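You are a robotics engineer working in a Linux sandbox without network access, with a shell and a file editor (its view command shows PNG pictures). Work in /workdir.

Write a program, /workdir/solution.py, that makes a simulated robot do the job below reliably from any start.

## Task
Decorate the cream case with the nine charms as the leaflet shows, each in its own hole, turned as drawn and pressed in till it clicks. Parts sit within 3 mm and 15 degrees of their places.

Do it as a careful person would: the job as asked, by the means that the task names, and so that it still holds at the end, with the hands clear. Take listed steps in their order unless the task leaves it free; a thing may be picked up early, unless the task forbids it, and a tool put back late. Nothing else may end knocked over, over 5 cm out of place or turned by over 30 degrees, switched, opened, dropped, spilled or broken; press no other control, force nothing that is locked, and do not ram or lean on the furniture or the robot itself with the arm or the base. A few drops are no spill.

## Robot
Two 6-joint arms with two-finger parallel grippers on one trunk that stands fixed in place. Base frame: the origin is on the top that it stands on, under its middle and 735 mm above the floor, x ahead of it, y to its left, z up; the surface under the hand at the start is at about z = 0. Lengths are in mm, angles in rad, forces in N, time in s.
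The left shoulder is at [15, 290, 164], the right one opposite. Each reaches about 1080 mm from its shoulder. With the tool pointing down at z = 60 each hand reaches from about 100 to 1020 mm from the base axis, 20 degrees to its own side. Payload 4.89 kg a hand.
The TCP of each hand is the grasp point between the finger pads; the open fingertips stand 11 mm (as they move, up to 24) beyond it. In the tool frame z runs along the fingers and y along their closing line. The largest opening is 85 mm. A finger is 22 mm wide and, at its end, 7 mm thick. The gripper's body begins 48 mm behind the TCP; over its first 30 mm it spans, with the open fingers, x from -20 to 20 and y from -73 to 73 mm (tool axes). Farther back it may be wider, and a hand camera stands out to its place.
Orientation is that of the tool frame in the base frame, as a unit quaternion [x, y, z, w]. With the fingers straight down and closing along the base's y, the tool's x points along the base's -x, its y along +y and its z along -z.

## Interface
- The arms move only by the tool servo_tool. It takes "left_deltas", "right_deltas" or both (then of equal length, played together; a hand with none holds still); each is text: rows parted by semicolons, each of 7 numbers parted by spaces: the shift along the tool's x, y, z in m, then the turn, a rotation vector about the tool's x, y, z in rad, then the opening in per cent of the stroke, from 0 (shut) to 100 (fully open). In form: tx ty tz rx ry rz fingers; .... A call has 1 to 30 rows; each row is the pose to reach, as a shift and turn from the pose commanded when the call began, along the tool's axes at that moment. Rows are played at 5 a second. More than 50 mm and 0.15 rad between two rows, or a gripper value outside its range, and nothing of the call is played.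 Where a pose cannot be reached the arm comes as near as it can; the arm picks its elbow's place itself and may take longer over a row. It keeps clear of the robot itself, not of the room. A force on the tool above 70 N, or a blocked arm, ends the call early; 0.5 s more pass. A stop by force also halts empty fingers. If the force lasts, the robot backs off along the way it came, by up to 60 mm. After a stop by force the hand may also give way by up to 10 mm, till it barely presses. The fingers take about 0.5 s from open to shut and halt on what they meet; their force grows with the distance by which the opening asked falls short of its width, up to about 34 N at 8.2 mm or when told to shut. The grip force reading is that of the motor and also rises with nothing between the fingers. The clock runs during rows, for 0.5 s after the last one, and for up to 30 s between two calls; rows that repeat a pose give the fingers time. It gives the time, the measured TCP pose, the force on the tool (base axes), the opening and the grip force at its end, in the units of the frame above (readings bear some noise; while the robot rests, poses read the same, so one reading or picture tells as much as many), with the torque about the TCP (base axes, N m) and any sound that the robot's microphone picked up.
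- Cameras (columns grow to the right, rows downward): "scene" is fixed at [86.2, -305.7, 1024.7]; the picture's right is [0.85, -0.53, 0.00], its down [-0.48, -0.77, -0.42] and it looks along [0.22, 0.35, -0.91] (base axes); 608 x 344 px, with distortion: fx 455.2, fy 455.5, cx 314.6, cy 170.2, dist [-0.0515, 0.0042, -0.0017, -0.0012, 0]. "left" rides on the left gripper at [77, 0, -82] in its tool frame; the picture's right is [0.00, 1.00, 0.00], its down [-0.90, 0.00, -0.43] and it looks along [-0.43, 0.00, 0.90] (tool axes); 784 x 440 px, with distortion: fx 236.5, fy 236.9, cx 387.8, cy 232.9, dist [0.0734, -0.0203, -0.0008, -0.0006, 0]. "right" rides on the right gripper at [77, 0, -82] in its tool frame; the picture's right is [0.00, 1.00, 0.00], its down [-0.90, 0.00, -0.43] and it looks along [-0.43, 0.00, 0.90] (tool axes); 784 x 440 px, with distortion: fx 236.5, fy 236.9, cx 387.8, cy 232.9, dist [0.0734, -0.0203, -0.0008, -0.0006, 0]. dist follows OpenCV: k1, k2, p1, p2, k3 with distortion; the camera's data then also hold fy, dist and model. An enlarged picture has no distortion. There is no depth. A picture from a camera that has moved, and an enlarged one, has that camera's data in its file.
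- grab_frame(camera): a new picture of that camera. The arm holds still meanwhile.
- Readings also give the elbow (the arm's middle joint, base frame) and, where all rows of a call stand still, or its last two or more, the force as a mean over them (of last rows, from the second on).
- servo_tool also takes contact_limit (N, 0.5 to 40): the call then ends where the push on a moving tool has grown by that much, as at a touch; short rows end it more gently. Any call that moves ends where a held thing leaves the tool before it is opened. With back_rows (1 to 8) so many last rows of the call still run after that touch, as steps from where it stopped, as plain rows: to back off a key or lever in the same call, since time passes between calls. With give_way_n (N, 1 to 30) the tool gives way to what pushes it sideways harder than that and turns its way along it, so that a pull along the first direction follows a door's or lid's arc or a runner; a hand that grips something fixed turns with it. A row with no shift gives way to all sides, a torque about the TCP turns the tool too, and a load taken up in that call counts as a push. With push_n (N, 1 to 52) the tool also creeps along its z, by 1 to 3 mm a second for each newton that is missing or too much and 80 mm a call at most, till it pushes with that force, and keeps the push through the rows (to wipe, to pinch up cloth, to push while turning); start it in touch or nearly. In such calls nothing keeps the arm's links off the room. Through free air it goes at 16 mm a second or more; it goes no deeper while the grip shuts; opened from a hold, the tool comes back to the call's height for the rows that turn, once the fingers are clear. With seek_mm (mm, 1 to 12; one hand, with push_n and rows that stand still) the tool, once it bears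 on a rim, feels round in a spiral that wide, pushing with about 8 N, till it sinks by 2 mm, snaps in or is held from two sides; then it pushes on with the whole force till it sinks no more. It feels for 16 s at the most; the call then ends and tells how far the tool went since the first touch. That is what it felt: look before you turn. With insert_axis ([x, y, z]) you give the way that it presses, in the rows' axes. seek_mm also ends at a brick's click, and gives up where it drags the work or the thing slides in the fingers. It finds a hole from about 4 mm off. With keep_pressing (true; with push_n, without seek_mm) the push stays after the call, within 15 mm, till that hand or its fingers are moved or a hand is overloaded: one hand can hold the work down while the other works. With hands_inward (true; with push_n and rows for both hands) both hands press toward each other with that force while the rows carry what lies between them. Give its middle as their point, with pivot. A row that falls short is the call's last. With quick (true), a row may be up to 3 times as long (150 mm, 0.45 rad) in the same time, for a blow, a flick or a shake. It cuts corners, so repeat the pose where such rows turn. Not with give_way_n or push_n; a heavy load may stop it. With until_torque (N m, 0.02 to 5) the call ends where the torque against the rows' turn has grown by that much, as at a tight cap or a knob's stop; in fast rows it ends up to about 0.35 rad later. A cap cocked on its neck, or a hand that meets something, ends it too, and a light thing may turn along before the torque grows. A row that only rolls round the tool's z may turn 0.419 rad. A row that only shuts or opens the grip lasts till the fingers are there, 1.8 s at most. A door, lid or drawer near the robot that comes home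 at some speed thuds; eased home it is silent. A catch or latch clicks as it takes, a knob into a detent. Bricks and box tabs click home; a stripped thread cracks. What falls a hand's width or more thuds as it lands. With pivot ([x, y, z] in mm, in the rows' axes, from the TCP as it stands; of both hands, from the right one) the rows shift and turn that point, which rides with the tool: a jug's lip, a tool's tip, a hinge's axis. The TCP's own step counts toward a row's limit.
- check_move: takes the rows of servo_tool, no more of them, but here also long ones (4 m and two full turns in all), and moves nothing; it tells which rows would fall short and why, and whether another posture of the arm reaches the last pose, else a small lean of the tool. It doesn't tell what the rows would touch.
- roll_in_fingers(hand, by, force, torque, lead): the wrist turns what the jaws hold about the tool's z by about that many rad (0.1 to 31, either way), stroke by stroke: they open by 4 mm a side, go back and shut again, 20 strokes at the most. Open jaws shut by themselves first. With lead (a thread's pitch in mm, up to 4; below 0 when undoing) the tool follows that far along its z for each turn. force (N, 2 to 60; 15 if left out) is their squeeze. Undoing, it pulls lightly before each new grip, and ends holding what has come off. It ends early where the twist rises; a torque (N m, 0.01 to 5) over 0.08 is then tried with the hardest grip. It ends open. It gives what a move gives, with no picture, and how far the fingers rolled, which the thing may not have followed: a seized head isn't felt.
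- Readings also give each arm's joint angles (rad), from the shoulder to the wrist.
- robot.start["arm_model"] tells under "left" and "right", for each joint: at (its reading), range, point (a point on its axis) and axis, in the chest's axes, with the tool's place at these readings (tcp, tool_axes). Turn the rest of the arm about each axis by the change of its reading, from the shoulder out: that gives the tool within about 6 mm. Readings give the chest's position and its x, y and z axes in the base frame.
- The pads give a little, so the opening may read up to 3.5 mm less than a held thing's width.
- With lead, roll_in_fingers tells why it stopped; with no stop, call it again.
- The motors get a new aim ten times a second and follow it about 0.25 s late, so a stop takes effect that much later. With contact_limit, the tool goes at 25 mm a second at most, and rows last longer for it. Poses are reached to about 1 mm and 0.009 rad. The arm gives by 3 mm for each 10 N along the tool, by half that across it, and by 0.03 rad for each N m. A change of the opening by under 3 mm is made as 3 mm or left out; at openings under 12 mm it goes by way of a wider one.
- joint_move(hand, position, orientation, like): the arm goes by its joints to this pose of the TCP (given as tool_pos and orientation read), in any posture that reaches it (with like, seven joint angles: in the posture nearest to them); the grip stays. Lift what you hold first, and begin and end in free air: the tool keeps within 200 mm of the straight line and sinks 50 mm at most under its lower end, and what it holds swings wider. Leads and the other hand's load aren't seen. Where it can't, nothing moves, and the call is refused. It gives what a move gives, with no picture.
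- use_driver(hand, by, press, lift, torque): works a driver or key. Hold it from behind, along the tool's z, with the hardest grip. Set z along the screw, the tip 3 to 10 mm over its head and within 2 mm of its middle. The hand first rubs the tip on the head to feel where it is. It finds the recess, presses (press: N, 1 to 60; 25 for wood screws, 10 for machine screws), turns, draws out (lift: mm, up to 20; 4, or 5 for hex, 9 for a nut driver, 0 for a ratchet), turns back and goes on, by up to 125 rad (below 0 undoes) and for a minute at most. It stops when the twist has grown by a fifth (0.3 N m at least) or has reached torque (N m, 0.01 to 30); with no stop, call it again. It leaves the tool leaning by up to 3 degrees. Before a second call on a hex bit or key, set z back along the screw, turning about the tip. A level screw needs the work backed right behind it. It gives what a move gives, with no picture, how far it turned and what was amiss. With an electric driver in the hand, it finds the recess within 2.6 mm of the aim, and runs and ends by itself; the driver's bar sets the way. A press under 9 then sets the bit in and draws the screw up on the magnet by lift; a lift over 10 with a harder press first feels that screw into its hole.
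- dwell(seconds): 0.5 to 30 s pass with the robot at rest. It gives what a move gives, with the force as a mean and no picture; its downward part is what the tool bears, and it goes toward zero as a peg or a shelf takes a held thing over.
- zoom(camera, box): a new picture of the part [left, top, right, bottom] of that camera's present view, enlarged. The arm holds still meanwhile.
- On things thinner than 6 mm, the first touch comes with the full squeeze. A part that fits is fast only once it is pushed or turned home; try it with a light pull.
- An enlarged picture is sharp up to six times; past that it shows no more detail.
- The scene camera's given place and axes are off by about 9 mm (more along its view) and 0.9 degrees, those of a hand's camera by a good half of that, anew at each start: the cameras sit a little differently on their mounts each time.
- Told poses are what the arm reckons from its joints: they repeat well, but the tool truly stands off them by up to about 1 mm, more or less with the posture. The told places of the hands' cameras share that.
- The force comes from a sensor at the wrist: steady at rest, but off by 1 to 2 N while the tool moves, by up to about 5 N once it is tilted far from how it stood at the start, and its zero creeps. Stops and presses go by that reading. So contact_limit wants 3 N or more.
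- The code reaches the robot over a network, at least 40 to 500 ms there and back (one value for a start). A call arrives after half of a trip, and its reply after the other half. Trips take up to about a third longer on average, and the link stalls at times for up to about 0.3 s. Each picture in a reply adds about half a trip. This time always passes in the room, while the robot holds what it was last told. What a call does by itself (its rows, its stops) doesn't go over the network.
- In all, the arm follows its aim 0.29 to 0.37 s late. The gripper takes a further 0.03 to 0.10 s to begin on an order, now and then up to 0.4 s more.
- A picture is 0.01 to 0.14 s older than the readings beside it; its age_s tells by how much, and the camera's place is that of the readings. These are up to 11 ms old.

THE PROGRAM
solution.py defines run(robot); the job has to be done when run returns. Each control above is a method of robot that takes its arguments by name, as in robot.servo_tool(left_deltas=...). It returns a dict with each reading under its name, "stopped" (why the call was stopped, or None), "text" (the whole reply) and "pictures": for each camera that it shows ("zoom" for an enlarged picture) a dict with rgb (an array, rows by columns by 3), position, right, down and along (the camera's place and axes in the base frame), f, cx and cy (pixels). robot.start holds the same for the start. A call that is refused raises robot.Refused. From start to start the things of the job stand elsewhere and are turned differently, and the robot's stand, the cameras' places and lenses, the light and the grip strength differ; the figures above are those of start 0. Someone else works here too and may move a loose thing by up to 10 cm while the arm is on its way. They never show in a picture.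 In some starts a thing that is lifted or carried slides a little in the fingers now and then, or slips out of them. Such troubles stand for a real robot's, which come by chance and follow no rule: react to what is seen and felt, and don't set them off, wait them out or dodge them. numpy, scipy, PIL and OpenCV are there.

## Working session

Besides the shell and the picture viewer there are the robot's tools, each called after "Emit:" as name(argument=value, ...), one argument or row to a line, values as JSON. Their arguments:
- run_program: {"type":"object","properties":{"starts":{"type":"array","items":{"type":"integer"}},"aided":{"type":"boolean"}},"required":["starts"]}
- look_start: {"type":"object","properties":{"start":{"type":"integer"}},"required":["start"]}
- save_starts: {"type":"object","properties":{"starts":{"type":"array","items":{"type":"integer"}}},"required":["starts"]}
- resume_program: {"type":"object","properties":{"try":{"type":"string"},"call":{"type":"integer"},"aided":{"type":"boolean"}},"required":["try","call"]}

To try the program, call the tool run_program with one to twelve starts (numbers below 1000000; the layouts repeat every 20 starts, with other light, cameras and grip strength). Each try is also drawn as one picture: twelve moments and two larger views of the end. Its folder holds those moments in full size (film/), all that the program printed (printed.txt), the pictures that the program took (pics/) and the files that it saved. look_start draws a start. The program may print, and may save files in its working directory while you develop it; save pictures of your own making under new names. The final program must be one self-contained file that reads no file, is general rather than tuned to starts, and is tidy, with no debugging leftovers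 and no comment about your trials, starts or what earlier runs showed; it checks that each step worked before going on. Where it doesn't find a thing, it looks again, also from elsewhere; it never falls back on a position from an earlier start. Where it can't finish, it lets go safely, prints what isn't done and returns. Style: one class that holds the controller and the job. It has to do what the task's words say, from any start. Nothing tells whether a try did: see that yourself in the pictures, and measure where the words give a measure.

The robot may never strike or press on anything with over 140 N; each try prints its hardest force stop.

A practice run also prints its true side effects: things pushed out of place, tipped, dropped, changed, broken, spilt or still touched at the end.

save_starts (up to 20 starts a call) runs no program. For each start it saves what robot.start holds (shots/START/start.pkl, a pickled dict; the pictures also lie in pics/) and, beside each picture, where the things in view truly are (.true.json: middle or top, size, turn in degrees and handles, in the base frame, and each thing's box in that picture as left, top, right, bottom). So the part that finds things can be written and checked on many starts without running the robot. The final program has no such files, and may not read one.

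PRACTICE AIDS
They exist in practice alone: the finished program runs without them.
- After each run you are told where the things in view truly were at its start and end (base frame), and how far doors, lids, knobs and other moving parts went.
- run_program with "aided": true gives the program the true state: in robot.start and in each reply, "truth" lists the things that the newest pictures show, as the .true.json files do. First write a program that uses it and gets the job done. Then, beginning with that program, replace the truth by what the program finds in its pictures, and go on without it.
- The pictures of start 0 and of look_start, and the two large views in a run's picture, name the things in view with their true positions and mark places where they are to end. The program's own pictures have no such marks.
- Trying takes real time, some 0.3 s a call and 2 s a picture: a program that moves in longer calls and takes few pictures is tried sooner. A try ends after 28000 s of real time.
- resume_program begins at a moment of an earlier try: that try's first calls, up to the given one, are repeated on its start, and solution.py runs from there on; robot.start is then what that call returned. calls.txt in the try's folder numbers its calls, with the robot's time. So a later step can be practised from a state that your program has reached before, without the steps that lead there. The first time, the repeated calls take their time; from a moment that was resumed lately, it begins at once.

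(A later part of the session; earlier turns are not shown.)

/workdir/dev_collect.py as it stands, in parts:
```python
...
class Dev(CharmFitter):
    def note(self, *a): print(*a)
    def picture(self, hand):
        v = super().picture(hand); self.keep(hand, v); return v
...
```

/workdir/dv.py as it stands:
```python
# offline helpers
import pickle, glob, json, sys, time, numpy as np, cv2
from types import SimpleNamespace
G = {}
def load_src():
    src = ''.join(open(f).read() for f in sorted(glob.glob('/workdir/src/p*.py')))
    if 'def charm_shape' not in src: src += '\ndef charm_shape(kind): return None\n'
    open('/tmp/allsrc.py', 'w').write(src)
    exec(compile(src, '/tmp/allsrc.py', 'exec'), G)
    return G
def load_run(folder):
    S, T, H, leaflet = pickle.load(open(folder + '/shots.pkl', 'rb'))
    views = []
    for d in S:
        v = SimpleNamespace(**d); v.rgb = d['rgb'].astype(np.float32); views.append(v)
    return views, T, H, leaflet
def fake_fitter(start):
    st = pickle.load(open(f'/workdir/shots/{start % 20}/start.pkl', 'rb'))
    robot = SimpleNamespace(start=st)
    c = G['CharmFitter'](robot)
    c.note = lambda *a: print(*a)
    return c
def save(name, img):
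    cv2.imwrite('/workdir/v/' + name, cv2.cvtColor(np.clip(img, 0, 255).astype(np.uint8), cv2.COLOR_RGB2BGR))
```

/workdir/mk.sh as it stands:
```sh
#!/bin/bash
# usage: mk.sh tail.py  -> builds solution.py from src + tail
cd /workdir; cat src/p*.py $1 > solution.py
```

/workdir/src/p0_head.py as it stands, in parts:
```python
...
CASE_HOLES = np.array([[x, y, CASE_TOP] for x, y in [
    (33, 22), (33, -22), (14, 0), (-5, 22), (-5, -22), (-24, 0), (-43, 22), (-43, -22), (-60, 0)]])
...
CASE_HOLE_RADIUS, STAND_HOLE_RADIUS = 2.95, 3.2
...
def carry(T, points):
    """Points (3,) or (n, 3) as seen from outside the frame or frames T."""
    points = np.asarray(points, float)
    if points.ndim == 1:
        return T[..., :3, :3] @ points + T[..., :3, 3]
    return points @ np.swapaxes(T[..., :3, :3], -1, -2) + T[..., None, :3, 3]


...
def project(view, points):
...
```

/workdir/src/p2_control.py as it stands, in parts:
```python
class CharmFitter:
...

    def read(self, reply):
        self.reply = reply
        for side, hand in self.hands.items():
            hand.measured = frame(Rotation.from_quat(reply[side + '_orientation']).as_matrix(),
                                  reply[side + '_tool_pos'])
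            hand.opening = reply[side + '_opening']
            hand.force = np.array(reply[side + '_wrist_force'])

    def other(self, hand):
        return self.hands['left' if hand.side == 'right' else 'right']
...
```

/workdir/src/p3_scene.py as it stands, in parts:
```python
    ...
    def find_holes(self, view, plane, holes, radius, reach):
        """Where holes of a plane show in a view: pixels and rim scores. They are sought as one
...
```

Emit:
run_program(
  starts=[2,4,5,6,7,9,10],
  aided=true,
)

```text
start 2: the program ran to its end; ended at 142 s after 148 calls; force stops 0; side effects: none; picture: runs/009_start2/film.png
truly, at the start (base frame, mm): red heart charm middle [418.0, -133.0, 12.0], turned -147.0 degrees; yellow star charm middle [170.0, 59.0, 12.0], turned -15.0 degrees; green clover charm middle [192.0, 243.0, 12.0], turned 93.0 degrees; blue raindrop charm middle [419.0, -174.0, 12.0], turned 100.0 degrees; purple diamond charm middle [406.0, 250.0, 12.0], turned 37.0 degrees; black arrow charm middle [276.0, -249.0, 12.0], turned 40.0 degrees; orange sun charm middle [362.0, 303.0, 6.0], turned 78.0 degrees; teal hexagon charm middle [283.0, 247.0, 12.0], turned -116.0 degrees; charm case leaflet middle [558.0, 59.0, 133.0], turned -86.0 degrees; cream charm case middle [290.0, 5.0, 25.0], turned -90.0 degrees; charm stand middle [295.0, 163.0, 12.0], turned -90.0 degrees; steel case form middle [290.0, 5.0, 17.0], turned -90.0 degrees; charm case board middle [290.0, 5.0, 3.0], turned -90.0 degrees; charm stand middle [295.0, -152.0, 12.0], turned -90.0 degrees
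truly, at the end (base frame, mm): red heart charm middle [418.0, -133.0, 12.0], turned -147.0 degrees; yellow star charm middle [170.0, 59.0, 12.0], turned -15.0 degrees; pink flower charm middle [116.0, -122.0, 6.0], turned -85.0 degrees; green clover charm middle [192.0, 243.0, 12.0], turned 93.0 degrees; blue raindrop charm middle [419.0, -174.0, 12.0], turned 100.0 degrees; purple diamond charm middle [406.0, 250.0, 12.0], turned 37.0 degrees; black arrow charm middle [276.0, -249.0, 12.0], turned 40.0 degrees; orange sun charm middle [362.0, 303.0, 6.0], turned 78.0 degrees; teal hexagon charm middle [283.0, 247.0, 12.0], turned -116.0 degrees; cream charm case middle [290.0, 5.0, 25.0], turned -90.0 degrees; steel case form middle [290.0, 5.0, 17.0], turned -90.0 degrees; charm case board middle [290.0, 5.0, 3.0], turned -90.0 degrees; charm stand middle [295.0, -152.0, 12.0], turned -90.0 degrees; charm stand middle [295.0, 163.0, 12.0], turned -90.0 degrees; charm case leaflet middle [558.0, 59.0, 133.0], turned -86.0 degrees

start 4: the program ran to its end; ended at 140 s after 154 calls; force stops 0; side effects: none; picture: runs/009_start4/film.png
truly, at the start (base frame, mm): red heart charm middle [273.0, -217.0, 6.0], turned -48.0 degrees; yellow star charm middle [235.0, 286.0, 12.0], turned -119.0 degrees; green clover charm middle [211.0, -40.0, 12.0], turned 152.0 degrees; blue raindrop charm middle [433.0, -128.0, 5.0], turned 16.0 degrees; purple diamond charm middle [183.0, 245.0, 12.0], turned -79.0 degrees; black arrow charm middle [414.0, -95.0, 12.0], turned -9.0 degrees; orange sun charm middle [322.0, 297.0, 12.0], turned -18.0 degrees; teal hexagon charm middle [272.0, 149.0, 12.0], turned 105.0 degrees; charm case leaflet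 middle [581.0, 47.0, 133.0], turned -88.0 degrees; cream charm case middle [290.0, 55.0, 25.0], turned -90.0 degrees; charm stand middle [295.0, 212.0, 12.0], turned -90.0 degrees; steel case form middle [290.0, 55.0, 17.0], turned -90.0 degrees; charm case board middle [290.0, 55.0, 3.0], turned -90.0 degrees
truly, at the end (base frame, mm): red heart charm middle [213.0, -259.0, 6.0], turned -46.0 degrees; yellow star charm middle [235.0, 286.0, 12.0], turned -119.0 degrees; pink flower charm middle [156.0, 110.0, 12.0], turned 171.0 degrees; green clover charm middle [211.0, -40.0, 12.0], turned 152.0 degrees; blue raindrop charm middle [433.0, -128.0, 5.0], turned 16.0 degrees; purple diamond charm middle [183.0, 245.0, 12.0], turned -79.0 degrees; black arrow charm middle [414.0, -95.0, 12.0], turned -9.0 degrees; orange sun charm middle [322.0, 297.0, 12.0], turned -18.0 degrees; teal hexagon charm middle [272.0, 149.0, 12.0], turned 105.0 degrees; cream charm case middle [290.0, 55.0, 25.0], turned -90.0 degrees; steel case form middle [290.0, 55.0, 17.0], turned -90.0 degrees; charm case board middle [290.0, 55.0, 3.0], turned -90.0 degrees; charm stand middle [295.0, -102.0, 12.0], turned -90.0 degrees; charm case leaflet middle [581.0, 47.0, 133.0], turned -88.0 degrees; charm stand middle [295.0, 212.0, 12.0], turned -90.0 degrees

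start 5: the program ran to its end; ended at 143 s after 146 calls; force stops 0; side effects: none; picture: runs/009_start5/film.png
truly, at the start (base frame, mm): red heart charm middle [493.0, -177.0, 5.0], turned 87.0 degrees; yellow star charm middle [338.0, 245.0, 12.0], turned 167.0 degrees; pink flower charm middle [249.0, -211.0, 14.0], turned -158.0 degrees; green clover charm middle [457.0, 240.0, 12.0], turned 66.0 degrees; blue raindrop charm middle [360.0, -245.0, 12.0], turned -145.0 degrees; purple diamond charm middle [212.0, 51.0, 12.0], turned -137.0 degrees; black arrow charm middle [401.0, -245.0, 12.0], turned 165.0 degrees; orange sun charm middle [195.0, 108.0, 6.0], turned -160.0 degrees; teal hexagon charm middle [230.0, 209.0, 12.0], turned 24.0 degrees; charm case leaflet middle [642.0, 45.0, 133.0], turned -84.0 degrees; charm stand middle [345.0, -152.0, 12.0], turned -90.0 degrees; cream charm case middle [340.0, 5.0, 25.0], turned -90.0 degrees; steel case form middle [340.0, 5.0, 17.0], turned -90.0 degrees; charm case board middle [340.0, 5.0, 3.0], turned -90.0 degrees; charm stand middle [345.0, 163.0, 12.0], turned -90.0 degrees
truly, at the end (base frame, mm): red heart charm middle [493.0, -177.0, 5.0], turned 87.0 degrees; yellow star charm middle [338.0, 245.0, 12.0], turned 167.0 degrees; pink flower charm middle [249.0, -211.0, 14.0], turned -158.0 degrees; green clover charm middle [457.0, 240.0, 12.0], turned 66.0 degrees; blue raindrop charm middle [360.0, -245.0, 12.0], turned -145.0 degrees; purple diamond charm middle [212.0, 51.0, 12.0], turned -137.0 degrees; black arrow charm middle [401.0, -245.0, 12.0], turned 165.0 degrees; orange sun charm middle [195.0, 108.0, 6.0], turned -160.0 degrees; teal hexagon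 charm middle [230.0, 209.0, 12.0], turned 24.0 degrees; charm stand middle [345.0, -152.0, 12.0], turned -90.0 degrees; cream charm case middle [340.0, 5.0, 25.0], turned -90.0 degrees; steel case form middle [340.0, 5.0, 17.0], turned -90.0 degrees; charm case board middle [340.0, 5.0, 3.0], turned -90.0 degrees; charm case leaflet middle [642.0, 45.0, 133.0], turned -84.0 degrees; charm stand middle [345.0, 163.0, 12.0], turned -90.0 degrees

start 6: the program ran to its end; ended at 146 s after 154 calls; force stops 0; side effects: none; picture: runs/009_start6/film.png
truly, at the start (base frame, mm): red heart charm middle [351.0, -229.0, 12.0], turned 106.0 degrees; yellow star charm middle [223.0, 112.0, 12.0], turned -32.0 degrees; pink flower charm middle [239.0, -193.0, 15.0], turned 88.0 degrees; green clover charm middle [209.0, 190.0, 12.0], turned 86.0 degrees; blue raindrop charm middle [284.0, -263.0, 6.0], turned 71.0 degrees; purple diamond charm middle [456.0, 235.0, 12.0], turned 6.0 degrees; black arrow charm middle [271.0, -225.0, 12.0], turned -101.0 degrees; orange sun charm middle [228.0, 255.0, 12.0], turned 21.0 degrees; teal hexagon charm middle [336.0, 251.0, 12.0], turned 83.0 degrees; charm case leaflet middle [617.0, 127.0, 133.0], turned -85.0 degrees; charm stand middle [345.0, -153.0, 12.0], turned -90.0 degrees; cream charm case middle [340.0, 5.0, 25.0], turned -90.0 degrees; steel case form middle [340.0, 5.0, 17.0], turned -90.0 degrees; charm case board middle [340.0, 5.0, 3.0], turned -90.0 degrees; charm stand middle [345.0, 163.0, 12.0], turned -90.0 degrees
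truly, at the end (base frame, mm): red heart charm middle [351.0, -229.0, 12.0], turned 106.0 degrees; yellow star charm middle [223.0, 112.0, 12.0], turned -32.0 degrees; pink flower charm middle [239.0, -193.0, 15.0], turned 88.0 degrees; green clover charm middle [209.0, 190.0, 12.0], turned 86.0 degrees; blue raindrop charm middle [284.0, -263.0, 6.0], turned 71.0 degrees; purple diamond charm middle [456.0, 235.0, 12.0], turned 6.0 degrees; black arrow charm middle [271.0, -225.0, 12.0], turned -101.0 degrees; orange sun charm middle [228.0, 255.0, 12.0], turned 21.0 degrees; teal hexagon charm middle [336.0, 251.0, 12.0], turned 83.0 degrees; charm stand middle [345.0, -153.0, 12.0], turned -90.0 degrees; cream charm case middle [340.0, 5.0, 25.0], turned -90.0 degrees; steel case form middle [340.0, 5.0, 17.0], turned -90.0 degrees; charm case board middle [340.0, 5.0, 3.0], turned -90.0 degrees; charm stand middle [345.0, 163.0, 12.0], turned -90.0 degrees; charm case leaflet middle [617.0, 127.0, 133.0], turned -85.0 degrees

start 7: the program ran to its end; ended at 189 s after 170 calls; force stops 0; side effects: none; picture: runs/009_start7/film.png
truly, at the start (base frame, mm): red heart charm middle [407.0, -98.0, 12.0], turned 24.0 degrees; yellow star charm middle [170.0, 263.0, 12.0], turned -89.0 degrees; pink flower charm middle [182.0, 207.0, 12.0], turned -48.0 degrees; green clover charm middle [147.0, 55.0, 6.0], turned -78.0 degrees; blue raindrop charm middle [280.0, -230.0, 6.0], turned 153.0 degrees; purple diamond charm middle [191.0, 143.0, 12.0], turned 176.0 degrees; black arrow charm middle [231.0, -219.0, 6.0], turned -89.0 degrees; orange sun charm middle [274.0, 280.0, 12.0], turned 33.0 degrees; teal hexagon charm middle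 [145.0, 4.0, 6.0], turned 56.0 degrees; charm case leaflet middle [573.0, 33.0, 133.0], turned -92.0 degrees; charm stand middle [295.0, 213.0, 12.0], turned -90.0 degrees; cream charm case middle [290.0, 55.0, 25.0], turned -90.0 degrees; steel case form middle [290.0, 55.0, 17.0], turned -90.0 degrees; charm case board middle [290.0, 55.0, 3.0], turned -90.0 degrees
truly, at the end (base frame, mm): red heart charm middle [407.0, -98.0, 12.0], turned 24.0 degrees; yellow star charm middle [170.0, 263.0, 12.0], turned -89.0 degrees; pink flower charm middle [182.0, 207.0, 12.0], turned -48.0 degrees; green clover charm middle [147.0, 55.0, 6.0], turned -78.0 degrees; blue raindrop charm middle [280.0, -230.0, 6.0], turned 153.0 degrees; purple diamond charm middle [191.0, 143.0, 12.0], turned 176.0 degrees; black arrow charm middle [231.0, -219.0, 6.0], turned -89.0 degrees; orange sun charm middle [274.0, 280.0, 12.0], turned 33.0 degrees; teal hexagon charm middle [145.0, 4.0, 6.0], turned 56.0 degrees; cream charm case middle [290.0, 55.0, 25.0], turned -90.0 degrees; steel case form middle [290.0, 55.0, 17.0], turned -90.0 degrees; charm case board middle [290.0, 55.0, 3.0], turned -90.0 degrees; charm stand middle [295.0, -103.0, 12.0], turned -90.0 degrees; charm stand middle [295.0, 213.0, 12.0], turned -90.0 degrees; charm case leaflet middle [573.0, 33.0, 133.0], turned -92.0 degrees

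start 9: the program ran to its end; ended at 145 s after 197 calls; force stops 0; side effects: none; picture: runs/009_start9/film.png
truly, at the start (base frame, mm): red heart charm middle [217.0, -286.0, 6.0], turned -133.0 degrees; yellow star charm middle [130.0, 126.0, 12.0], turned 161.0 degrees; pink flower charm middle [107.0, -202.0, 12.0], turned 179.0 degrees; green clover charm middle [91.0, 27.0, 8.0], turned -62.0 degrees; blue raindrop charm middle [177.0, -273.0, 6.0], turned 134.0 degrees; purple diamond charm middle [327.0, 273.0, 6.0], turned 135.0 degrees; black arrow charm middle [333.0, -91.0, 12.0], turned 36.0 degrees; orange sun charm middle [223.0, 229.0, 12.0], turned 62.0 degrees; teal hexagon charm middle [109.0, 197.0, 12.0], turned 1.0 degrees; charm case leaflet middle [526.0, -74.0, 133.0], turned -82.0 degrees; cream charm case middle [240.0, 5.0, 25.0], turned -90.0 degrees; steel case form middle [240.0, 5.0, 17.0], turned -90.0 degrees; charm stand middle [245.0, -152.0, 12.0], turned -90.0 degrees; charm case board middle [240.0, 5.0, 3.0], turned -90.0 degrees; charm stand middle [245.0, 163.0, 12.0], turned -90.0 degrees
truly, at the end (base frame, mm): red heart charm middle [217.0, -286.0, 6.0], turned -133.0 degrees; yellow star charm middle [130.0, 126.0, 12.0], turned 161.0 degrees; pink flower charm middle [107.0, -202.0, 12.0], turned 179.0 degrees; green clover charm middle [91.0, 27.0, 8.0], turned -62.0 degrees; blue raindrop charm middle [177.0, -273.0, 6.0], turned 134.0 degrees; purple diamond charm middle [327.0, 273.0, 6.0], turned 135.0 degrees; black arrow charm middle [333.0, -91.0, 12.0], turned 36.0 degrees; orange sun charm middle [223.0, 229.0, 12.0], turned 62.0 degrees; teal hexagon charm middle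 [109.0, 197.0, 12.0], turned 1.0 degrees; charm stand middle [245.0, -152.0, 12.0], turned -90.0 degrees; cream charm case middle [240.0, 5.0, 25.0], turned -90.0 degrees; steel case form middle [240.0, 5.0, 17.0], turned -90.0 degrees; charm case board middle [240.0, 5.0, 3.0], turned -90.0 degrees; charm case leaflet middle [526.0, -74.0, 133.0], turned -82.0 degrees; charm stand middle [245.0, 163.0, 12.0], turned -90.0 degrees

start 10: the program ran to its end; ended at 90 s after 90 calls; force stops 0; side effects: none; picture: runs/009_start10/film.png
truly, at the start (base frame, mm): red heart charm middle [373.0, -119.0, 12.0], turned -174.0 degrees; blue raindrop charm middle [391.0, -213.0, 9.0], turned 93.0 degrees; purple diamond charm middle [367.0, 190.0, 12.0], turned 177.0 degrees; black arrow charm middle [324.0, -266.0, 12.0], turned 155.0 degrees; charm case leaflet middle [507.0, -109.0, 133.0], turned -90.0 degrees
truly, at the end (base frame, mm): red heart charm middle [373.0, -119.0, 12.0], turned -174.0 degrees; yellow star charm middle [70.0, -78.0, 6.0], turned -84.0 degrees; pink flower charm middle [121.0, 81.0, 12.0], turned 174.0 degrees; green clover charm middle [130.0, 146.0, 12.0], turned 86.0 degrees; blue raindrop charm middle [391.0, -213.0, 9.0], turned 93.0 degrees; purple diamond charm middle [367.0, 190.0, 12.0], turned 177.0 degrees; black arrow charm middle [324.0, -266.0, 12.0], turned 155.0 degrees; orange sun charm middle [106.0, -170.0, 12.0], turned 30.0 degrees; teal hexagon charm middle [280.0, 197.0, 12.0], turned 161.0 degrees; cream charm case middle [240.0, -45.0, 25.0], turned -90.0 degrees; steel case form middle [240.0, -45.0, 17.0], turned -90.0 degrees; charm case board middle [240.0, -45.0, 3.0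], turned -90.0 degrees; charm stand middle [245.0, -202.0, 12.0], turned -90.0 degrees; charm stand middle [245.0, 113.0, 12.0], turned -90.0 degrees; charm case leaflet middle [507.0, -109.0, 133.0], turned -90.0 degrees
```

Emit:
run_program(
  starts=[12,13,14,15,16,17,19],
  aided=true,
)

```text
start 12: the program ran to its end; ended at 158 s after 163 calls; force stops 0; side effects: none; picture: runs/010_start12/film.png
truly, at the start (base frame, mm): red heart charm middle [359.0, -40.0, 12.0], turned -153.0 degrees; pink flower charm middle [188.0, -117.0, 14.0], turned 100.0 degrees; green clover charm middle [309.0, 353.0, 6.0], turned -96.0 degrees; blue raindrop charm middle [367.0, -167.0, 12.0], turned -24.0 degrees; black arrow charm middle [244.0, -176.0, 12.0], turned -30.0 degrees; orange sun charm middle [120.0, 227.0, 6.0], turned 46.0 degrees; charm case leaflet middle [569.0, -2.0, 133.0], turned -83.0 degrees; charm stand middle [295.0, -102.0, 12.0], turned -90.0 degrees; cream charm case middle [290.0, 55.0, 25.0], turned -90.0 degrees; steel case form middle [290.0, 55.0, 17.0], turned -90.0 degrees; charm case board middle [290.0, 55.0, 3.0], turned -90.0 degrees
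truly, at the end (base frame, mm): red heart charm middle [359.0, -40.0, 12.0], turned -153.0 degrees; yellow star charm middle [149.0, 150.0, 6.0], turned 101.0 degrees; pink flower charm middle [188.0, -117.0, 14.0], turned 100.0 degrees; green clover charm middle [309.0, 353.0, 6.0], turned -96.0 degrees; blue raindrop charm middle [367.0, -167.0, 12.0], turned -24.0 degrees; purple diamond charm middle [136.0, 269.0, 6.0], turned -75.0 degrees; black arrow charm middle [244.0, -176.0, 12.0], turned -30.0 degrees; orange sun charm middle [120.0, 227.0, 6.0], turned 46.0 degrees; teal hexagon charm middle [175.0, 146.0, 14.0], turned -120.0 degrees; charm stand middle [295.0, -102.0, 12.0], turned -90.0 degrees; cream charm case middle [290.0, 55.0, 25.0], turned -90.0 degrees; steel case form middle [290.0, 55.0, 17.0], turned -90.0 degrees; charm case board middle [290.0, 55.0, 3.0], turned -90.0 degrees; charm case leaflet middle [569.0, -2.0, 133.0], turned -83.0 degrees; charm stand middle [295.0, 213.0, 12.0], turned -90.0 degrees

start 13: the program ran to its end; ended at 161 s after 169 calls; force stops 0; side effects: none; picture: runs/010_start13/film.png
truly, at the start (base frame, mm): red heart charm middle [250.0, -85.0, 12.0], turned 103.0 degrees; blue raindrop charm middle [335.0, -91.0, 12.0], turned -5.0 degrees; black arrow charm middle [257.0, -250.0, 12.0], turned 107.0 degrees; orange sun charm middle [307.0, 287.0, 6.0], turned -108.0 degrees; teal hexagon charm middle [269.0, 242.0, 12.0], turned -10.0 degrees; charm case leaflet middle [507.0, 67.0, 133.0], turned -89.0 degrees; charm stand middle [245.0, -153.0, 12.0], turned -90.0 degrees
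truly, at the end (base frame, mm): red heart charm middle [250.0, -85.0, 12.0], turned 103.0 degrees; yellow star charm middle [129.0, -127.0, 12.0], turned 130.0 degrees; pink flower charm middle [115.0, -44.0, 12.0], turned 50.0 degrees; green clover charm middle [113.0, -185.0, 12.0], turned -29.0 degrees; blue raindrop charm middle [335.0, -91.0, 12.0], turned -5.0 degrees; purple diamond charm middle [112.0, 46.0, 12.0], turned -41.0 degrees; black arrow charm middle [257.0, -250.0, 12.0], turned 107.0 degrees; orange sun charm middle [307.0, 287.0, 6.0], turned -108.0 degrees; teal hexagon charm middle [269.0, 242.0, 12.0], turned -10.0 degrees; cream charm case middle [240.0, 5.0, 25.0], turned -90.0 degrees; charm stand middle [245.0, -153.0, 12.0], turned -90.0 degrees; steel case form middle [240.0, 5.0, 17.0], turned -90.0 degrees; charm case board middle [240.0, 5.0, 3.0], turned -90.0 degrees; charm stand middle [245.0, 162.0, 12.0], turned -90.0 degrees; charm case leaflet middle [507.0, 67.0, 133.0], turned -89.0 degrees

start 14: the program ran to its end; ended at 139 s after 151 calls; force stops 0; side effects: none; picture: runs/010_start14/film.png
truly, at the start (base frame, mm): red heart charm middle [364.0, -143.0, 12.0], turned -111.0 degrees; yellow star charm middle [84.0, 98.0, 8.0], turned -96.0 degrees; pink flower charm middle [185.0, 96.0, 12.0], turned 35.0 degrees; green clover charm middle [111.0, 176.0, 12.0], turned 137.0 degrees; blue raindrop charm middle [259.0, -228.0, 12.0], turned 166.0 degrees; purple diamond charm middle [371.0, 236.0, 12.0], turned -158.0 degrees; black arrow charm middle [338.0, -279.0, 6.0], turned 174.0 degrees; orange sun charm middle [251.0, 251.0, 12.0], turned -13.0 degrees; teal hexagon charm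 middle [314.0, 241.0, 12.0], turned -141.0 degrees; charm case leaflet middle [516.0, -70.0, 133.0], turned -96.0 degrees; charm stand middle [245.0, -152.0, 12.0], turned -90.0 degrees; charm stand middle [245.0, 163.0, 12.0], turned -90.0 degrees
truly, at the end (base frame, mm): red heart charm middle [364.0, -143.0, 12.0], turned -111.0 degrees; yellow star charm middle [84.0, 98.0, 8.0], turned -96.0 degrees; pink flower charm middle [185.0, 96.0, 12.0], turned 35.0 degrees; green clover charm middle [111.0, 176.0, 12.0], turned 137.0 degrees; blue raindrop charm middle [259.0, -228.0, 12.0], turned 166.0 degrees; purple diamond charm middle [371.0, 236.0, 12.0], turned -158.0 degrees; black arrow charm middle [338.0, -279.0, 6.0], turned 174.0 degrees; orange sun charm middle [251.0, 251.0, 12.0], turned -13.0 degrees; teal hexagon charm middle [314.0, 241.0, 12.0], turned -141.0 degrees; charm stand middle [245.0, -152.0, 12.0], turned -90.0 degrees; charm case leaflet middle [516.0, -70.0, 133.0], turned -96.0 degrees; charm stand middle [245.0, 163.0, 12.0], turned -90.0 degrees; cream charm case middle [240.0, 5.0, 25.0], turned -90.0 degrees; steel case form middle [240.0, 5.0, 17.0], turned -90.0 degrees; charm case board middle [240.0, 5.0, 3.0], turned -90.0 degrees

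start 15: the program ran to its end; ended at 160 s after 146 calls; force stops 0; side effects: none; picture: runs/010_start15/film.png
truly, at the start (base frame, mm): red heart charm middle [424.0, -214.0, 11.0], turned -20.0 degrees; yellow star charm middle [208.0, 147.0, 12.0], turned -38.0 degrees; pink flower charm middle [212.0, -153.0, 12.0], turned -72.0 degrees; green clover charm middle [226.0, 205.0, 12.0], turned 142.0 degrees; blue raindrop charm middle [337.0, -233.0, 12.0], turned -177.0 degrees; purple diamond charm middle [372.0, 245.0, 12.0], turned -15.0 degrees; black arrow charm middle [426.0, -91.0, 14.0], turned 0.0 degrees; orange sun charm middle [220.0, 27.0, 12.0], turned 59.0 degrees; teal hexagon charm middle [291.0, 237.0, 12.0], turned 73.0 degrees; charm case leaflet middle [612.0, -71.0, 133.0], turned -87.0 degrees; cream charm case middle [340.0, 5.0, 25.0], turned -90.0 degrees; charm stand middle [345.0, -153.0, 12.0], turned -90.0 degrees; steel case form middle [340.0, 5.0, 17.0], turned -90.0 degrees; charm stand middle [345.0, 163.0, 12.0], turned -90.0 degrees; charm case board middle [340.0, 5.0, 3.0], turned -90.0 degrees
truly, at the end (base frame, mm): red heart charm middle [424.0, -214.0, 11.0], turned -20.0 degrees; yellow star charm middle [208.0, 147.0, 12.0], turned -38.0 degrees; pink flower charm middle [212.0, -153.0, 12.0], turned -72.0 degrees; green clover charm middle [226.0, 205.0, 12.0], turned 142.0 degrees; blue raindrop charm middle [337.0, -233.0, 12.0], turned -177.0 degrees; purple diamond charm middle [372.0, 245.0, 12.0], turned -15.0 degrees; black arrow charm middle [426.0, -91.0, 14.0], turned 0.0 degrees; orange sun charm middle [220.0, 27.0, 12.0], turned 59.0 degrees; teal hexagon charm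 middle [291.0, 237.0, 12.0], turned 73.0 degrees; cream charm case middle [340.0, 5.0, 25.0], turned -90.0 degrees; steel case form middle [340.0, 5.0, 17.0], turned -90.0 degrees; charm case board middle [340.0, 5.0, 3.0], turned -90.0 degrees; charm case leaflet middle [612.0, -71.0, 133.0], turned -87.0 degrees; charm stand middle [345.0, 163.0, 12.0], turned -90.0 degrees; charm stand middle [345.0, -153.0, 12.0], turned -90.0 degrees

start 16: the program ran to its end; ended at 149 s after 144 calls; force stops 0; side effects: none; picture: runs/010_start16/film.png
truly, at the start (base frame, mm): red heart charm middle [284.0, -322.0, 6.0], turned -168.0 degrees; yellow star charm middle [289.0, 173.0, 13.0], turned -174.0 degrees; pink flower charm middle [113.0, -239.0, 12.0], turned 62.0 degrees; green clover charm middle [178.0, 247.0, 6.0], turned -133.0 degrees; blue raindrop charm middle [369.0, -257.0, 12.0], turned -86.0 degrees; purple diamond charm middle [124.0, 108.0, 12.0], turned 10.0 degrees; black arrow charm middle [234.0, -293.0, 12.0], turned -166.0 degrees; orange sun charm middle [157.0, 53.0, 14.0], turned 167.0 degrees; teal hexagon charm middle [119.0, -1.0, 12.0], turned 15.0 degrees; charm case leaflet middle [533.0, -4.0, 133.0], turned -98.0 degrees; cream charm case middle [240.0, -45.0, 25.0], turned -90.0 degrees; steel case form middle [240.0, -45.0, 17.0], turned -90.0 degrees; charm stand middle [245.0, -202.0, 12.0], turned -90.0 degrees; charm case board middle [240.0, -45.0, 3.0], turned -90.0 degrees
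truly, at the end (base frame, mm): red heart charm middle [284.0, -322.0, 6.0], turned -168.0 degrees; yellow star charm middle [289.0, 173.0, 13.0], turned -174.0 degrees; pink flower charm middle [113.0, -239.0, 12.0], turned 62.0 degrees; green clover charm middle [178.0, 247.0, 6.0], turned -133.0 degrees; blue raindrop charm middle [369.0, -257.0, 12.0], turned -86.0 degrees; purple diamond charm middle [124.0, 108.0, 12.0], turned 10.0 degrees; black arrow charm middle [234.0, -293.0, 12.0], turned -166.0 degrees; orange sun charm middle [157.0, 53.0, 14.0], turned 167.0 degrees; teal hexagon charm middle [119.0, -1.0, 12.0], turned 15.0 degrees; charm stand middle [245.0, -202.0, 12.0], turned -90.0 degrees; cream charm case middle [240.0, -45.0, 25.0], turned -90.0 degrees; steel case form middle [240.0, -45.0, 17.0], turned -90.0 degrees; charm case board middle [240.0, -45.0, 3.0], turned -90.0 degrees; charm stand middle [245.0, 113.0, 12.0], turned -90.0 degrees; charm case leaflet middle [533.0, -4.0, 133.0], turned -98.0 degrees

start 17: the program ran to its end; ended at 198 s after 179 calls; force stops 1, the hardest at 70 N; side effects: none; picture: runs/010_start17/film.png
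truly, at the start (base frame, mm): red heart charm middle [356.0, -227.0, 14.0], turned -126.0 degrees; yellow star charm middle [94.0, -38.0, 6.0], turned 123.0 degrees; pink flower charm middle [109.0, -1.0, 12.0], turned -60.0 degrees; green clover charm middle [157.0, 203.0, 12.0], turned 30.0 degrees; blue raindrop charm middle [241.0, -130.0, 12.0], turned -90.0 degrees; orange sun charm middle [245.0, 194.0, 12.0], turned 40.0 degrees; teal hexagon charm middle [303.0, 182.0, 12.0], turned 20.0 degrees; charm case leaflet middle [526.0, 56.0, 133.0], turned -91.0 degrees
truly, at the end (base frame, mm): red heart charm middle [356.0, -227.0, 14.0], turned -126.0 degrees; yellow star charm middle [94.0, -38.0, 6.0], turned 123.0 degrees; pink flower charm middle [109.0, -1.0, 12.0], turned -60.0 degrees; green clover charm middle [157.0, 203.0, 12.0], turned 30.0 degrees; blue raindrop charm middle [241.0, -130.0, 12.0], turned -90.0 degrees; purple diamond charm middle [372.0, 185.0, 12.0], turned -47.0 degrees; black arrow charm middle [256.0, -322.0, 6.0], turned 11.0 degrees; orange sun charm middle [245.0, 194.0, 12.0], turned 40.0 degrees; teal hexagon charm middle [303.0, 182.0, 12.0], turned 20.0 degrees; charm stand middle [245.0, -202.0, 12.0], turned -90.0 degrees; cream charm case middle [240.0, -45.0, 25.0], turned -90.0 degrees; steel case form middle [240.0, -45.0, 17.0], turned -90.0 degrees; charm case board middle [240.0, -45.0, 3.0], turned -90.0 degrees; charm stand middle [245.0, 113.0, 12.0], turned -90.0 degrees; charm case leaflet middle [526.0, 56.0, 133.0], turned -91.0 degrees

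start 19: the program ran to its end; ended at 160 s after 143 calls; force stops 0; side effects: none; picture: runs/010_start19/film.png
truly, at the start (base frame, mm): red heart charm middle [352.0, -278.0, 6.0], turned -61.0 degrees; yellow star charm middle [218.0, 3.0, 12.0], turned -59.0 degrees; pink flower charm middle [234.0, -149.0, 14.0], turned 85.0 degrees; green clover charm middle [238.0, 161.0, 14.0], turned -106.0 degrees; blue raindrop charm middle [345.0, -236.0, 12.0], turned 13.0 degrees; purple diamond charm middle [300.0, 239.0, 12.0], turned 119.0 degrees; black arrow charm middle [302.0, -230.0, 12.0], turned 140.0 degrees; orange sun charm middle [218.0, 218.0, 12.0], turned -156.0 degrees; teal hexagon charm middle [371.0, 230.0, 12.0], turned 0.0 degrees; charm case leaflet middle [613.0, -82.0, 133.0], turned -87.0 degrees; cream charm case middle [340.0, 5.0, 25.0], turned -90.0 degrees; steel case form middle [340.0, 5.0, 17.0], turned -90.0 degrees; charm case board middle [340.0, 5.0, 3.0], turned -90.0 degrees; charm stand middle [345.0, 163.0, 12.0], turned -90.0 degrees; charm stand middle [345.0, -152.0, 12.0], turned -90.0 degrees
truly, at the end (base frame, mm): red heart charm middle [352.0, -278.0, 6.0], turned -61.0 degrees; yellow star charm middle [218.0, 3.0, 12.0], turned -59.0 degrees; pink flower charm middle [234.0, -149.0, 14.0], turned 85.0 degrees; green clover charm middle [238.0, 161.0, 14.0], turned -106.0 degrees; blue raindrop charm middle [345.0, -236.0, 12.0], turned 13.0 degrees; purple diamond charm middle [300.0, 239.0, 12.0], turned 119.0 degrees; black arrow charm middle [302.0, -230.0, 12.0], turned 140.0 degrees; orange sun charm middle [218.0, 218.0, 12.0], turned -156.0 degrees; teal hexagon charm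 middle [371.0, 230.0, 12.0], turned 0.0 degrees; charm stand middle [345.0, -152.0, 12.0], turned -90.0 degrees; cream charm case middle [340.0, 5.0, 25.0], turned -90.0 degrees; steel case form middle [340.0, 5.0, 17.0], turned -90.0 degrees; charm case board middle [340.0, 5.0, 3.0], turned -90.0 degrees; charm stand middle [345.0, 163.0, 12.0], turned -90.0 degrees; charm case leaflet middle [613.0, -82.0, 133.0], turned -87.0 degrees
```

```bash
cd /workdir && for d in runs/009_* runs/010_*; do echo "$d: $(grep -v -e '^board' -e '^leaflet' -e '^calibrated' -e '^ *-\?[0-9]' -e '^\[' $d/log.txt | tr '\n' ';' | cut -c1-600)"; done
```

```text
runs/009_start10: Traceback (most recent call last):;  File "solution.py", line 674, in run;    c.tag = 'cal'; c.take_over(h); print(h.board[:3, 3]);                   ~~~~~~~~~~~^^^;  File "solution.py", line 435, in take_over;    self.calibrate(hand);    ~~~~~~~~~~~~~~^^^^^^;  File "solution.py", line 610, in calibrate;    raise Trouble(f'the {hand.side} camera cannot be calibrated on the case');<run_path>.Trouble: the right camera cannot be calibrated on the case;
runs/009_start2: 
runs/009_start4: 
runs/009_start5: 
runs/009_start6: 
runs/009_start7: 
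runs/009_start9: 
runs/010_start12: 
runs/010_start13: 
runs/010_start14: 
runs/010_start15: 
runs/010_start16: 
runs/010_start17: 
runs/010_start19: 
```

```bash
cd /workdir
grep -n -i -v -e 'check_move$' -e 'zoom$' -e 'servo_tool$' -e 'grab_frame$' runs/010_start17/calls.txt | head; cat runs/010_start17/log.txt; cat runs/009_start10/log.txt | head -8; tail -5 runs/010_start17/printed.txt
```

```text
board [241.875 -46.25   -0.   ] -1.033680271475643e-14
leaflet [526.07810913  53.18797869   0.        ] -91.75468324758815 [526.0, 56.0, 133.0] -91.0
calibrated left [-3.654e+00  2.680e+00 -7.149e+00  6.000e-03  9.000e-03  0.000e+00
 -1.902e+00  1.460e+00  5.850e-01  1.000e-03] 1.0 0.8194488353914153
[239.97298014 -44.789603     0.58478309]
calibrated right [-3.992e+00 -2.211e+00 -5.423e+00 -1.200e-02 -3.000e-03 -3.000e-03
 -1.699e+00  1.161e+00 -1.050e-01 -3.000e-03] 1.0 0.6109024638772553
[ 2.40176458e+02 -4.50886712e+01 -1.05114367e-01]
board [236.25 -47.5    0.  ] 1.074295865870283
leaflet [ 500.61638684 -110.18753768    0.        ] -89.2479928938908 [507.0, -109.0, 133.0] -90.0
calibrated left [ 1.597e+00  5.878e+00  3.744e+00  2.000e-03  2.000e-03 -3.000e-03
  3.939e+00  2.833e+00 -4.310e-01 -8.000e-03] 1.0 0.6902862481218222
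[240.13484506 -44.59403341  -0.43085946]
Traceback (most recent call last):
  File "solution.py", line 674, in run
    c.tag = 'cal'; c.take_over(h); print(h.board[:3, 3])
```

View /workdir/runs/010_start17/film.png

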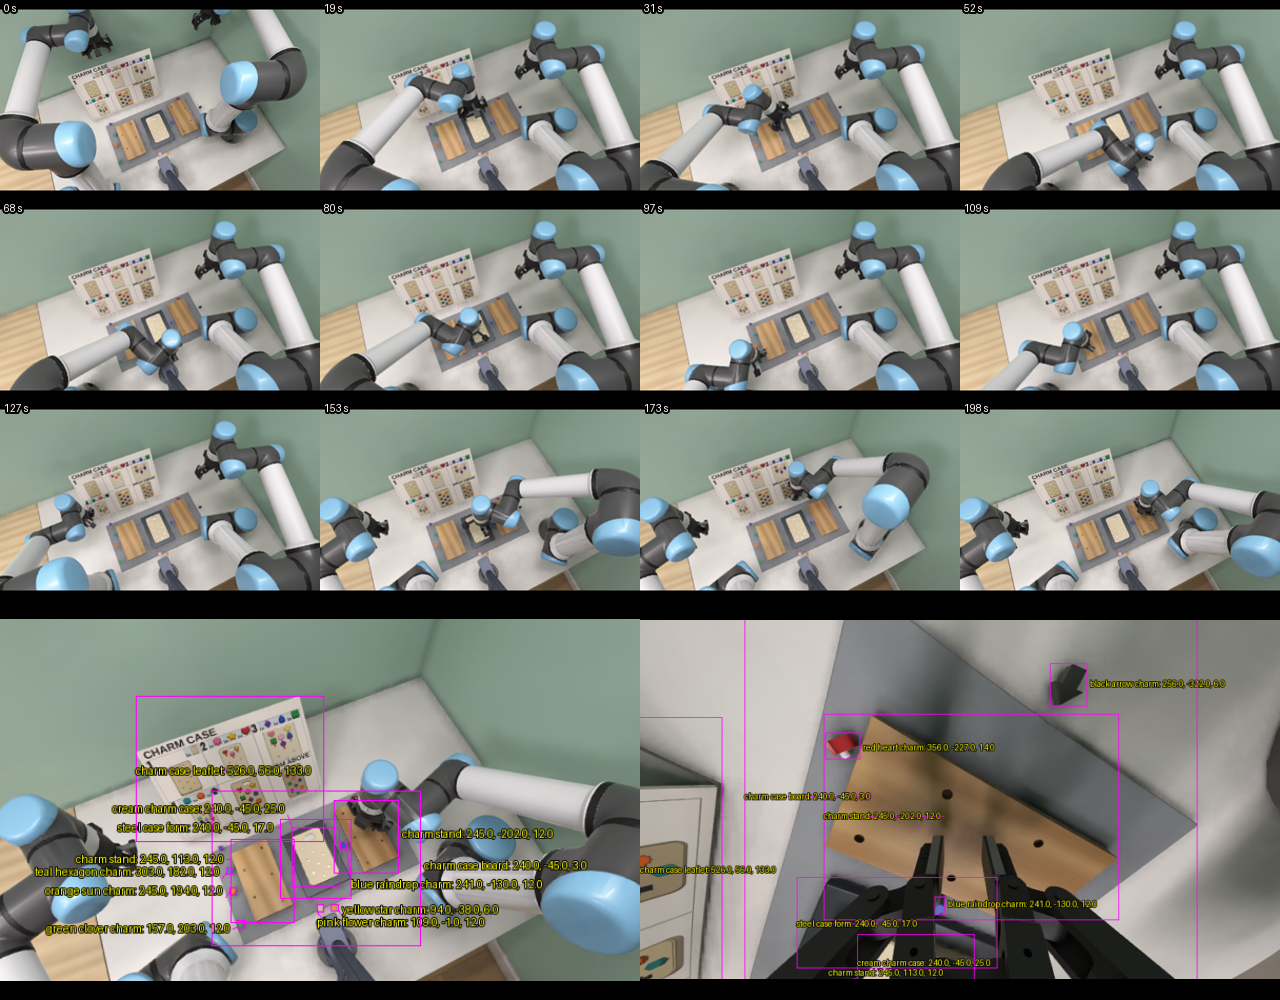

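```bash
cd /workdir && python - <<'EOF'
s=open('dev_collect.py').read()
s=s.replace("    def picture(self, hand):","""    def read(self, reply):
        super().read(reply)
        if reply.get('stopped'):
            print('STOP', reply['time_s'], reply['stopped'], {s: (h.measured.round(2).tolist(), h.force) for s, h in self.hands.items()}, reply['text'][:300])
    def play(self, hand, rows, *a, **k):
        ok = super().play(hand, rows, *a, **k)
        if not ok: print('PLAY FAILED', hand.side, self.tag, self.reply['time_s'], np.array(rows)[:, :3, 3].round().tolist(), self.reply['text'][:200])
        return ok
    def picture(self, hand):""",1)
open('dev_collect.py','w').write(s)
EOF
./mk.sh dev_collect.py
cat > t10.py <<'EOF'
from dv import *
globals().update(load_src())
views,T,H,lf=load_run('runs/009_start10')
V=[v for v in views if v.tag=='cal' and v.side=='right']
print(len(V))
c=fake_fitter(10); b=H['right'][1]
ims=[]
for v in V:
    im=v.rgb.copy()
    px,sc=c.find_holes(v,b,CASE_HOLES,CASE_HOLE_RADIUS,17)
    print(sc.round(2))
    for p in project(v,carry(b,CASE_HOLES)): cv2.circle(im,tuple(np.round(p).astype(int)),3,(0,0,255),-1)
    for p in px: cv2.circle(im,tuple(np.round(p).astype(int)),3,(255,0,0),-1)
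    ims.append(cv2.resize(im,(588,330)))
while len(ims)<6: ims.append(ims[0]*0)
save('a.png',np.vstack([np.hstack(ims[i:i+2]) for i in (0,2,4)]))
EOF
python t10.py
```

```text
5
[0.14 0.12 0.15 0.72 0.57 0.74 0.73 0.73 0.72]
[0.13 0.16 0.37 0.15 0.76 0.74 0.1  0.4  0.11]
[0.14 0.15 0.14 0.51 0.19 0.73 0.76 0.39 0.73]
[0.17 0.23 0.52 0.71 0.19 0.72 0.72 0.19 0.75]
[0.12 0.25 0.29 0.54 0.3  0.76 0.13 0.24 0.23]
```

View /workdir/v/a.png

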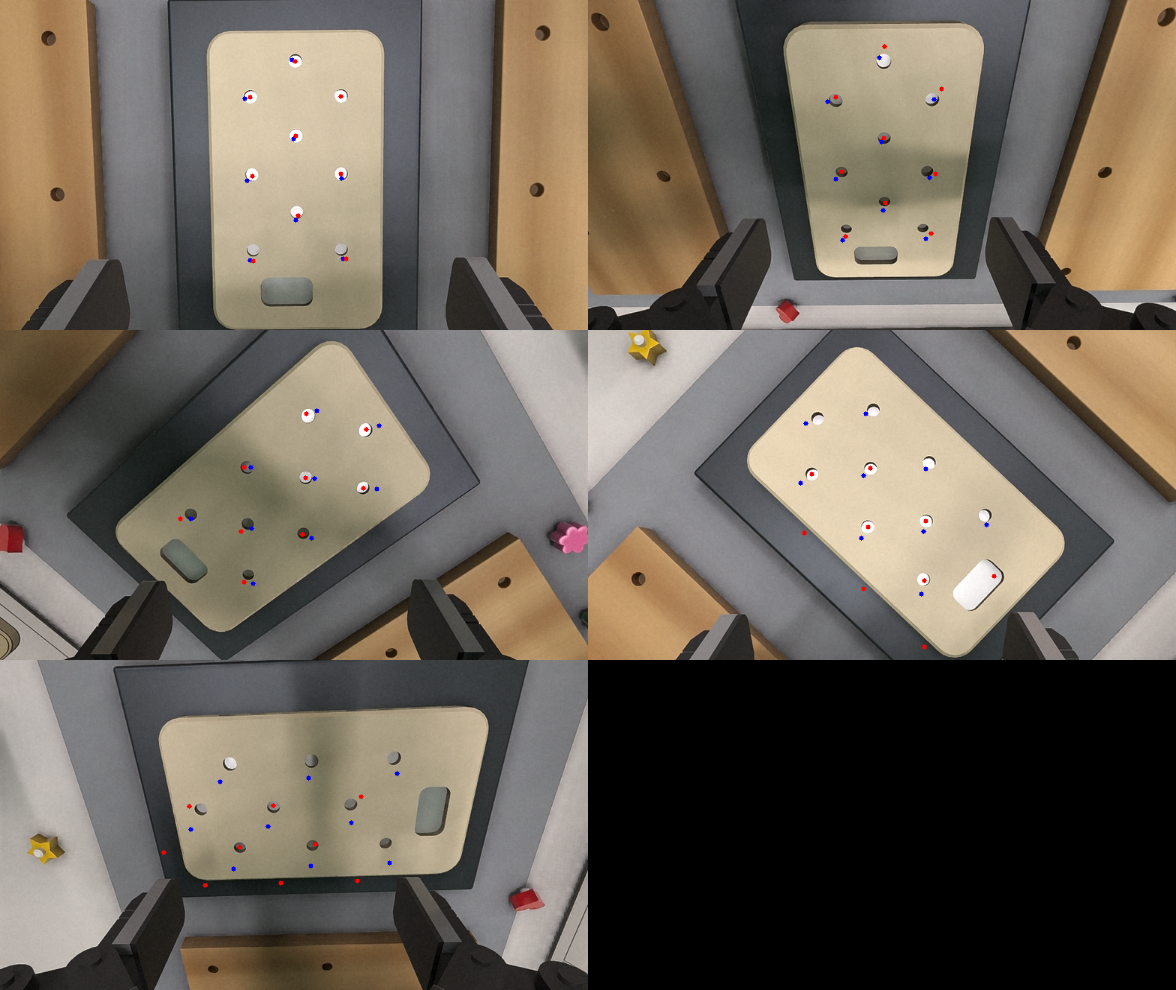

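Emit:
run_program(
  starts=[17],
  aided=true,
)

```text
start 17: the program ran to its end; ended at 172 s after 144 calls; force stops 0; side effects: none; picture: runs/011_start17/film.png
truly, at the start (base frame, mm): red heart charm middle [356.0, -227.0, 14.0], turned -126.0 degrees; yellow star charm middle [94.0, -38.0, 6.0], turned 123.0 degrees; pink flower charm middle [109.0, -1.0, 12.0], turned -60.0 degrees; green clover charm middle [157.0, 203.0, 12.0], turned 30.0 degrees; blue raindrop charm middle [241.0, -130.0, 12.0], turned -90.0 degrees; orange sun charm middle [245.0, 194.0, 12.0], turned 40.0 degrees; teal hexagon charm middle [303.0, 182.0, 12.0], turned 20.0 degrees; charm case leaflet middle [526.0, 56.0, 133.0], turned -91.0 degrees
truly, at the end (base frame, mm): red heart charm middle [356.0, -227.0, 14.0], turned -126.0 degrees; yellow star charm middle [94.0, -38.0, 6.0], turned 123.0 degrees; pink flower charm middle [109.0, -1.0, 12.0], turned -60.0 degrees; green clover charm middle [157.0, 203.0, 12.0], turned 30.0 degrees; blue raindrop charm middle [241.0, -130.0, 12.0], turned -90.0 degrees; purple diamond charm middle [372.0, 185.0, 12.0], turned -47.0 degrees; black arrow charm middle [256.0, -322.0, 6.0], turned 11.0 degrees; orange sun charm middle [245.0, 194.0, 12.0], turned 40.0 degrees; teal hexagon charm middle [303.0, 182.0, 12.0], turned 20.0 degrees; charm stand middle [245.0, -202.0, 12.0], turned -90.0 degrees; cream charm case middle [240.0, -45.0, 25.0], turned -90.0 degrees; steel case form middle [240.0, -45.0, 17.0], turned -90.0 degrees; charm case board middle [240.0, -45.0, 3.0], turned -90.0 degrees; charm stand middle [245.0, 113.0, 12.0], turned -90.0 degrees; charm case leaflet middle [526.0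, 56.0, 133.0], turned -91.0 degrees
```

```bash
cd /workdir && cat runs/011_start17/log.txt | cut -c1-600 | tail -5; awk '{printf "%s:%s%s ", $1,$2,substr($4,1,1)}' runs/010_start17/calls.txt | cut -c1-1900; cat > t10.py <<'EOF'
from dv import *
globals().update(load_src())
views,T,H,lf=load_run('runs/010_start17')
for v in views[10:32]: print(v.tag,v.side,v.tool[:3,3].round(),np.degrees(np.arctan2(-v.tool[0,1],v.tool[1,1])).round())
EOF
python t10.py
```

```text
 -1.384e+00  9.950e-01 -7.730e-01 -1.000e-02] 1.0 0.5710381515189511
[239.86011471 -44.63906216  -0.77320404]
calibrated right [-4.040e+00 -2.289e+00 -4.966e+00 -1.100e-02 -2.000e-03 -2.000e-03
 -1.163e+00  7.070e-01 -4.910e-01 -6.000e-03] 1.0 0.5597315933159962
[240.08292376 -44.92567855  -0.49144342]
1:2.4s 2:4.6s 3:4.9c 4:6.6s 5:6.9c 6:8.5s 7:8.8g 8:9.4c 9:11.6s 10:11.9g 11:12.7c 12:14.9s 13:15.2z 14:15.7z 15:16.2c 16:19.4s 17:19.7z 18:20.2c 19:22.1s 20:22.5z 21:22.9c 22:25.4s 23:25.8z 24:26.2c 25:30.0s 26:30.3z 27:30.8c 28:33.3s 29:33.6z 30:40.0c 31:43.7s 32:44.0g 33:44.5g 34:45.0c 35:46.7s 36:47.0g 37:47.5g 38:48.0c 39:51.1s 40:51.4z 41:51.9c 42:54.2s 43:54.5c 44:56.9s 45:57.2c 46:59.1s 47:59.5c 48:61.8s 49:62.1z 50:62.6c 51:64.7s 52:65.0c 53:65.3c 54:65.7c 55:66.1c 56:66.4c 57:66.7c 58:67.0c 59:67.3c 60:67.6c 61:70.7s 62:71.0z 63:71.5c 64:73.4s 65:73.8z 66:74.2c 67:76.6s 68:76.9z 69:77.4c 70:79.7s 71:80.0c 72:83.1s 73:83.5z 74:84.0c 75:84.3c 76:84.6c 77:84.9c 78:85.2c 79:85.5c 80:85.9c 81:86.2c 82:86.7c 83:87.0c 84:87.3c 85:87.7c 86:88.0c 87:88.3c 88:88.6c 89:88.9c 90:89.2c 91:91.8s 92:92.1z 93:92.5c 94:96.5s 95:96.8z 96:97.3c 97:99.4s 98:99.7z 99:100.2c 100:102.4s 101:102.7z 102:103.1c 103:105.5s 104:105.8z 105:106.3c 106:108.6s 107:108.9z 108:109.4c 109:111.5s 110:111.8c 111:113.7s 112:114.1z 113:114.6c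 114:116.7s 115:117.0z 116:117.6c 117:120.7s 118:121.0z 119:121.5c 120:123.2s 121:123.5z 122:124.0c 123:126.3s 124:126.6z 125:127.1c 126:131.1s 127:131.3z 128:131.9c 129:136.4s 130:136.8c 131:139.5s 132:139.8z 133:140.3c 134:142.2s 135:142.5z 136:143.0c 137:145.5s 138:145.8z 139:146.3c 140:150.0s 141:150.4z 142:150.9c 143:153.4s 144:153.7z 145:159.8c 146:163.5s 147:163.8g 148:164.2g 149:164.7c 150:166.4s 151:166.7g 152:167.2g 153:167.7c 154:170.2s 155:170.6z 156:171.0c 157:173.4s 158:173.7z 159:174.2c 160:176.5s 161:176.8z 162:177.3c 163:179.8s 164:180.2z 165:180.6c 166:182.9s 167:183.2z 168:183.7c 169:186.8s 170:187.1z 171:187.6c 172:190.1s 173:190.4z 174:190.9c 175:193.3s 176:193.7z 177:194.1c 178:197.2s 179:197.5z 
survey left [230. 194. 231.] 0.0
yellow star charm left [ 66. -92.  53.] -60.0
yellow star charm left [ 160. -128.   50.] -90.0
yellow star charm left [ 142. -134.   52.] -30.0
pink flower charm left [112. -62.  52.] -30.0
pink flower charm left [199.  64.  53.] -0.0
pink flower charm left [161.  33.  51.] 90.0
green clover charm left [209. 237.  52.] 90.0
green clover charm left [173. 208.  51.] -0.0
green clover charm left [248. 270.  52.] -0.0
orange sun charm left [336. 260.  51.] -0.0
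orange sun charm left [294. 100.  51.] -30.0
orange sun charm left [217. 142.  51.] -60.0
teal hexagon charm left [274. 128.  52.] -60.0
teal hexagon charm left [404. 137.  52.] -60.0
teal hexagon charm left [391. 123.  53.] -0.0
purple diamond charm left [404. 133.  52.] -0.0
purple diamond charm left [417. 286.  52.] 30.0
purple diamond charm left [400. 238.  53.] 120.0
cal right [269. -46. 157.] -0.0
cal right [240. -46.  92.] -0.0
cal right [248. -22. 107.] 51.0
```

```bash
cd /workdir && cat > solution.py <<'EOF'
def run(robot):
    s = robot.start
    print(s['stopped'], s['left_tool_pos'], s['left_orientation'], s['left_wrist_force'], s['left_joint angles'], s['text'][:330])
EOF
```

```text
(no output)
```

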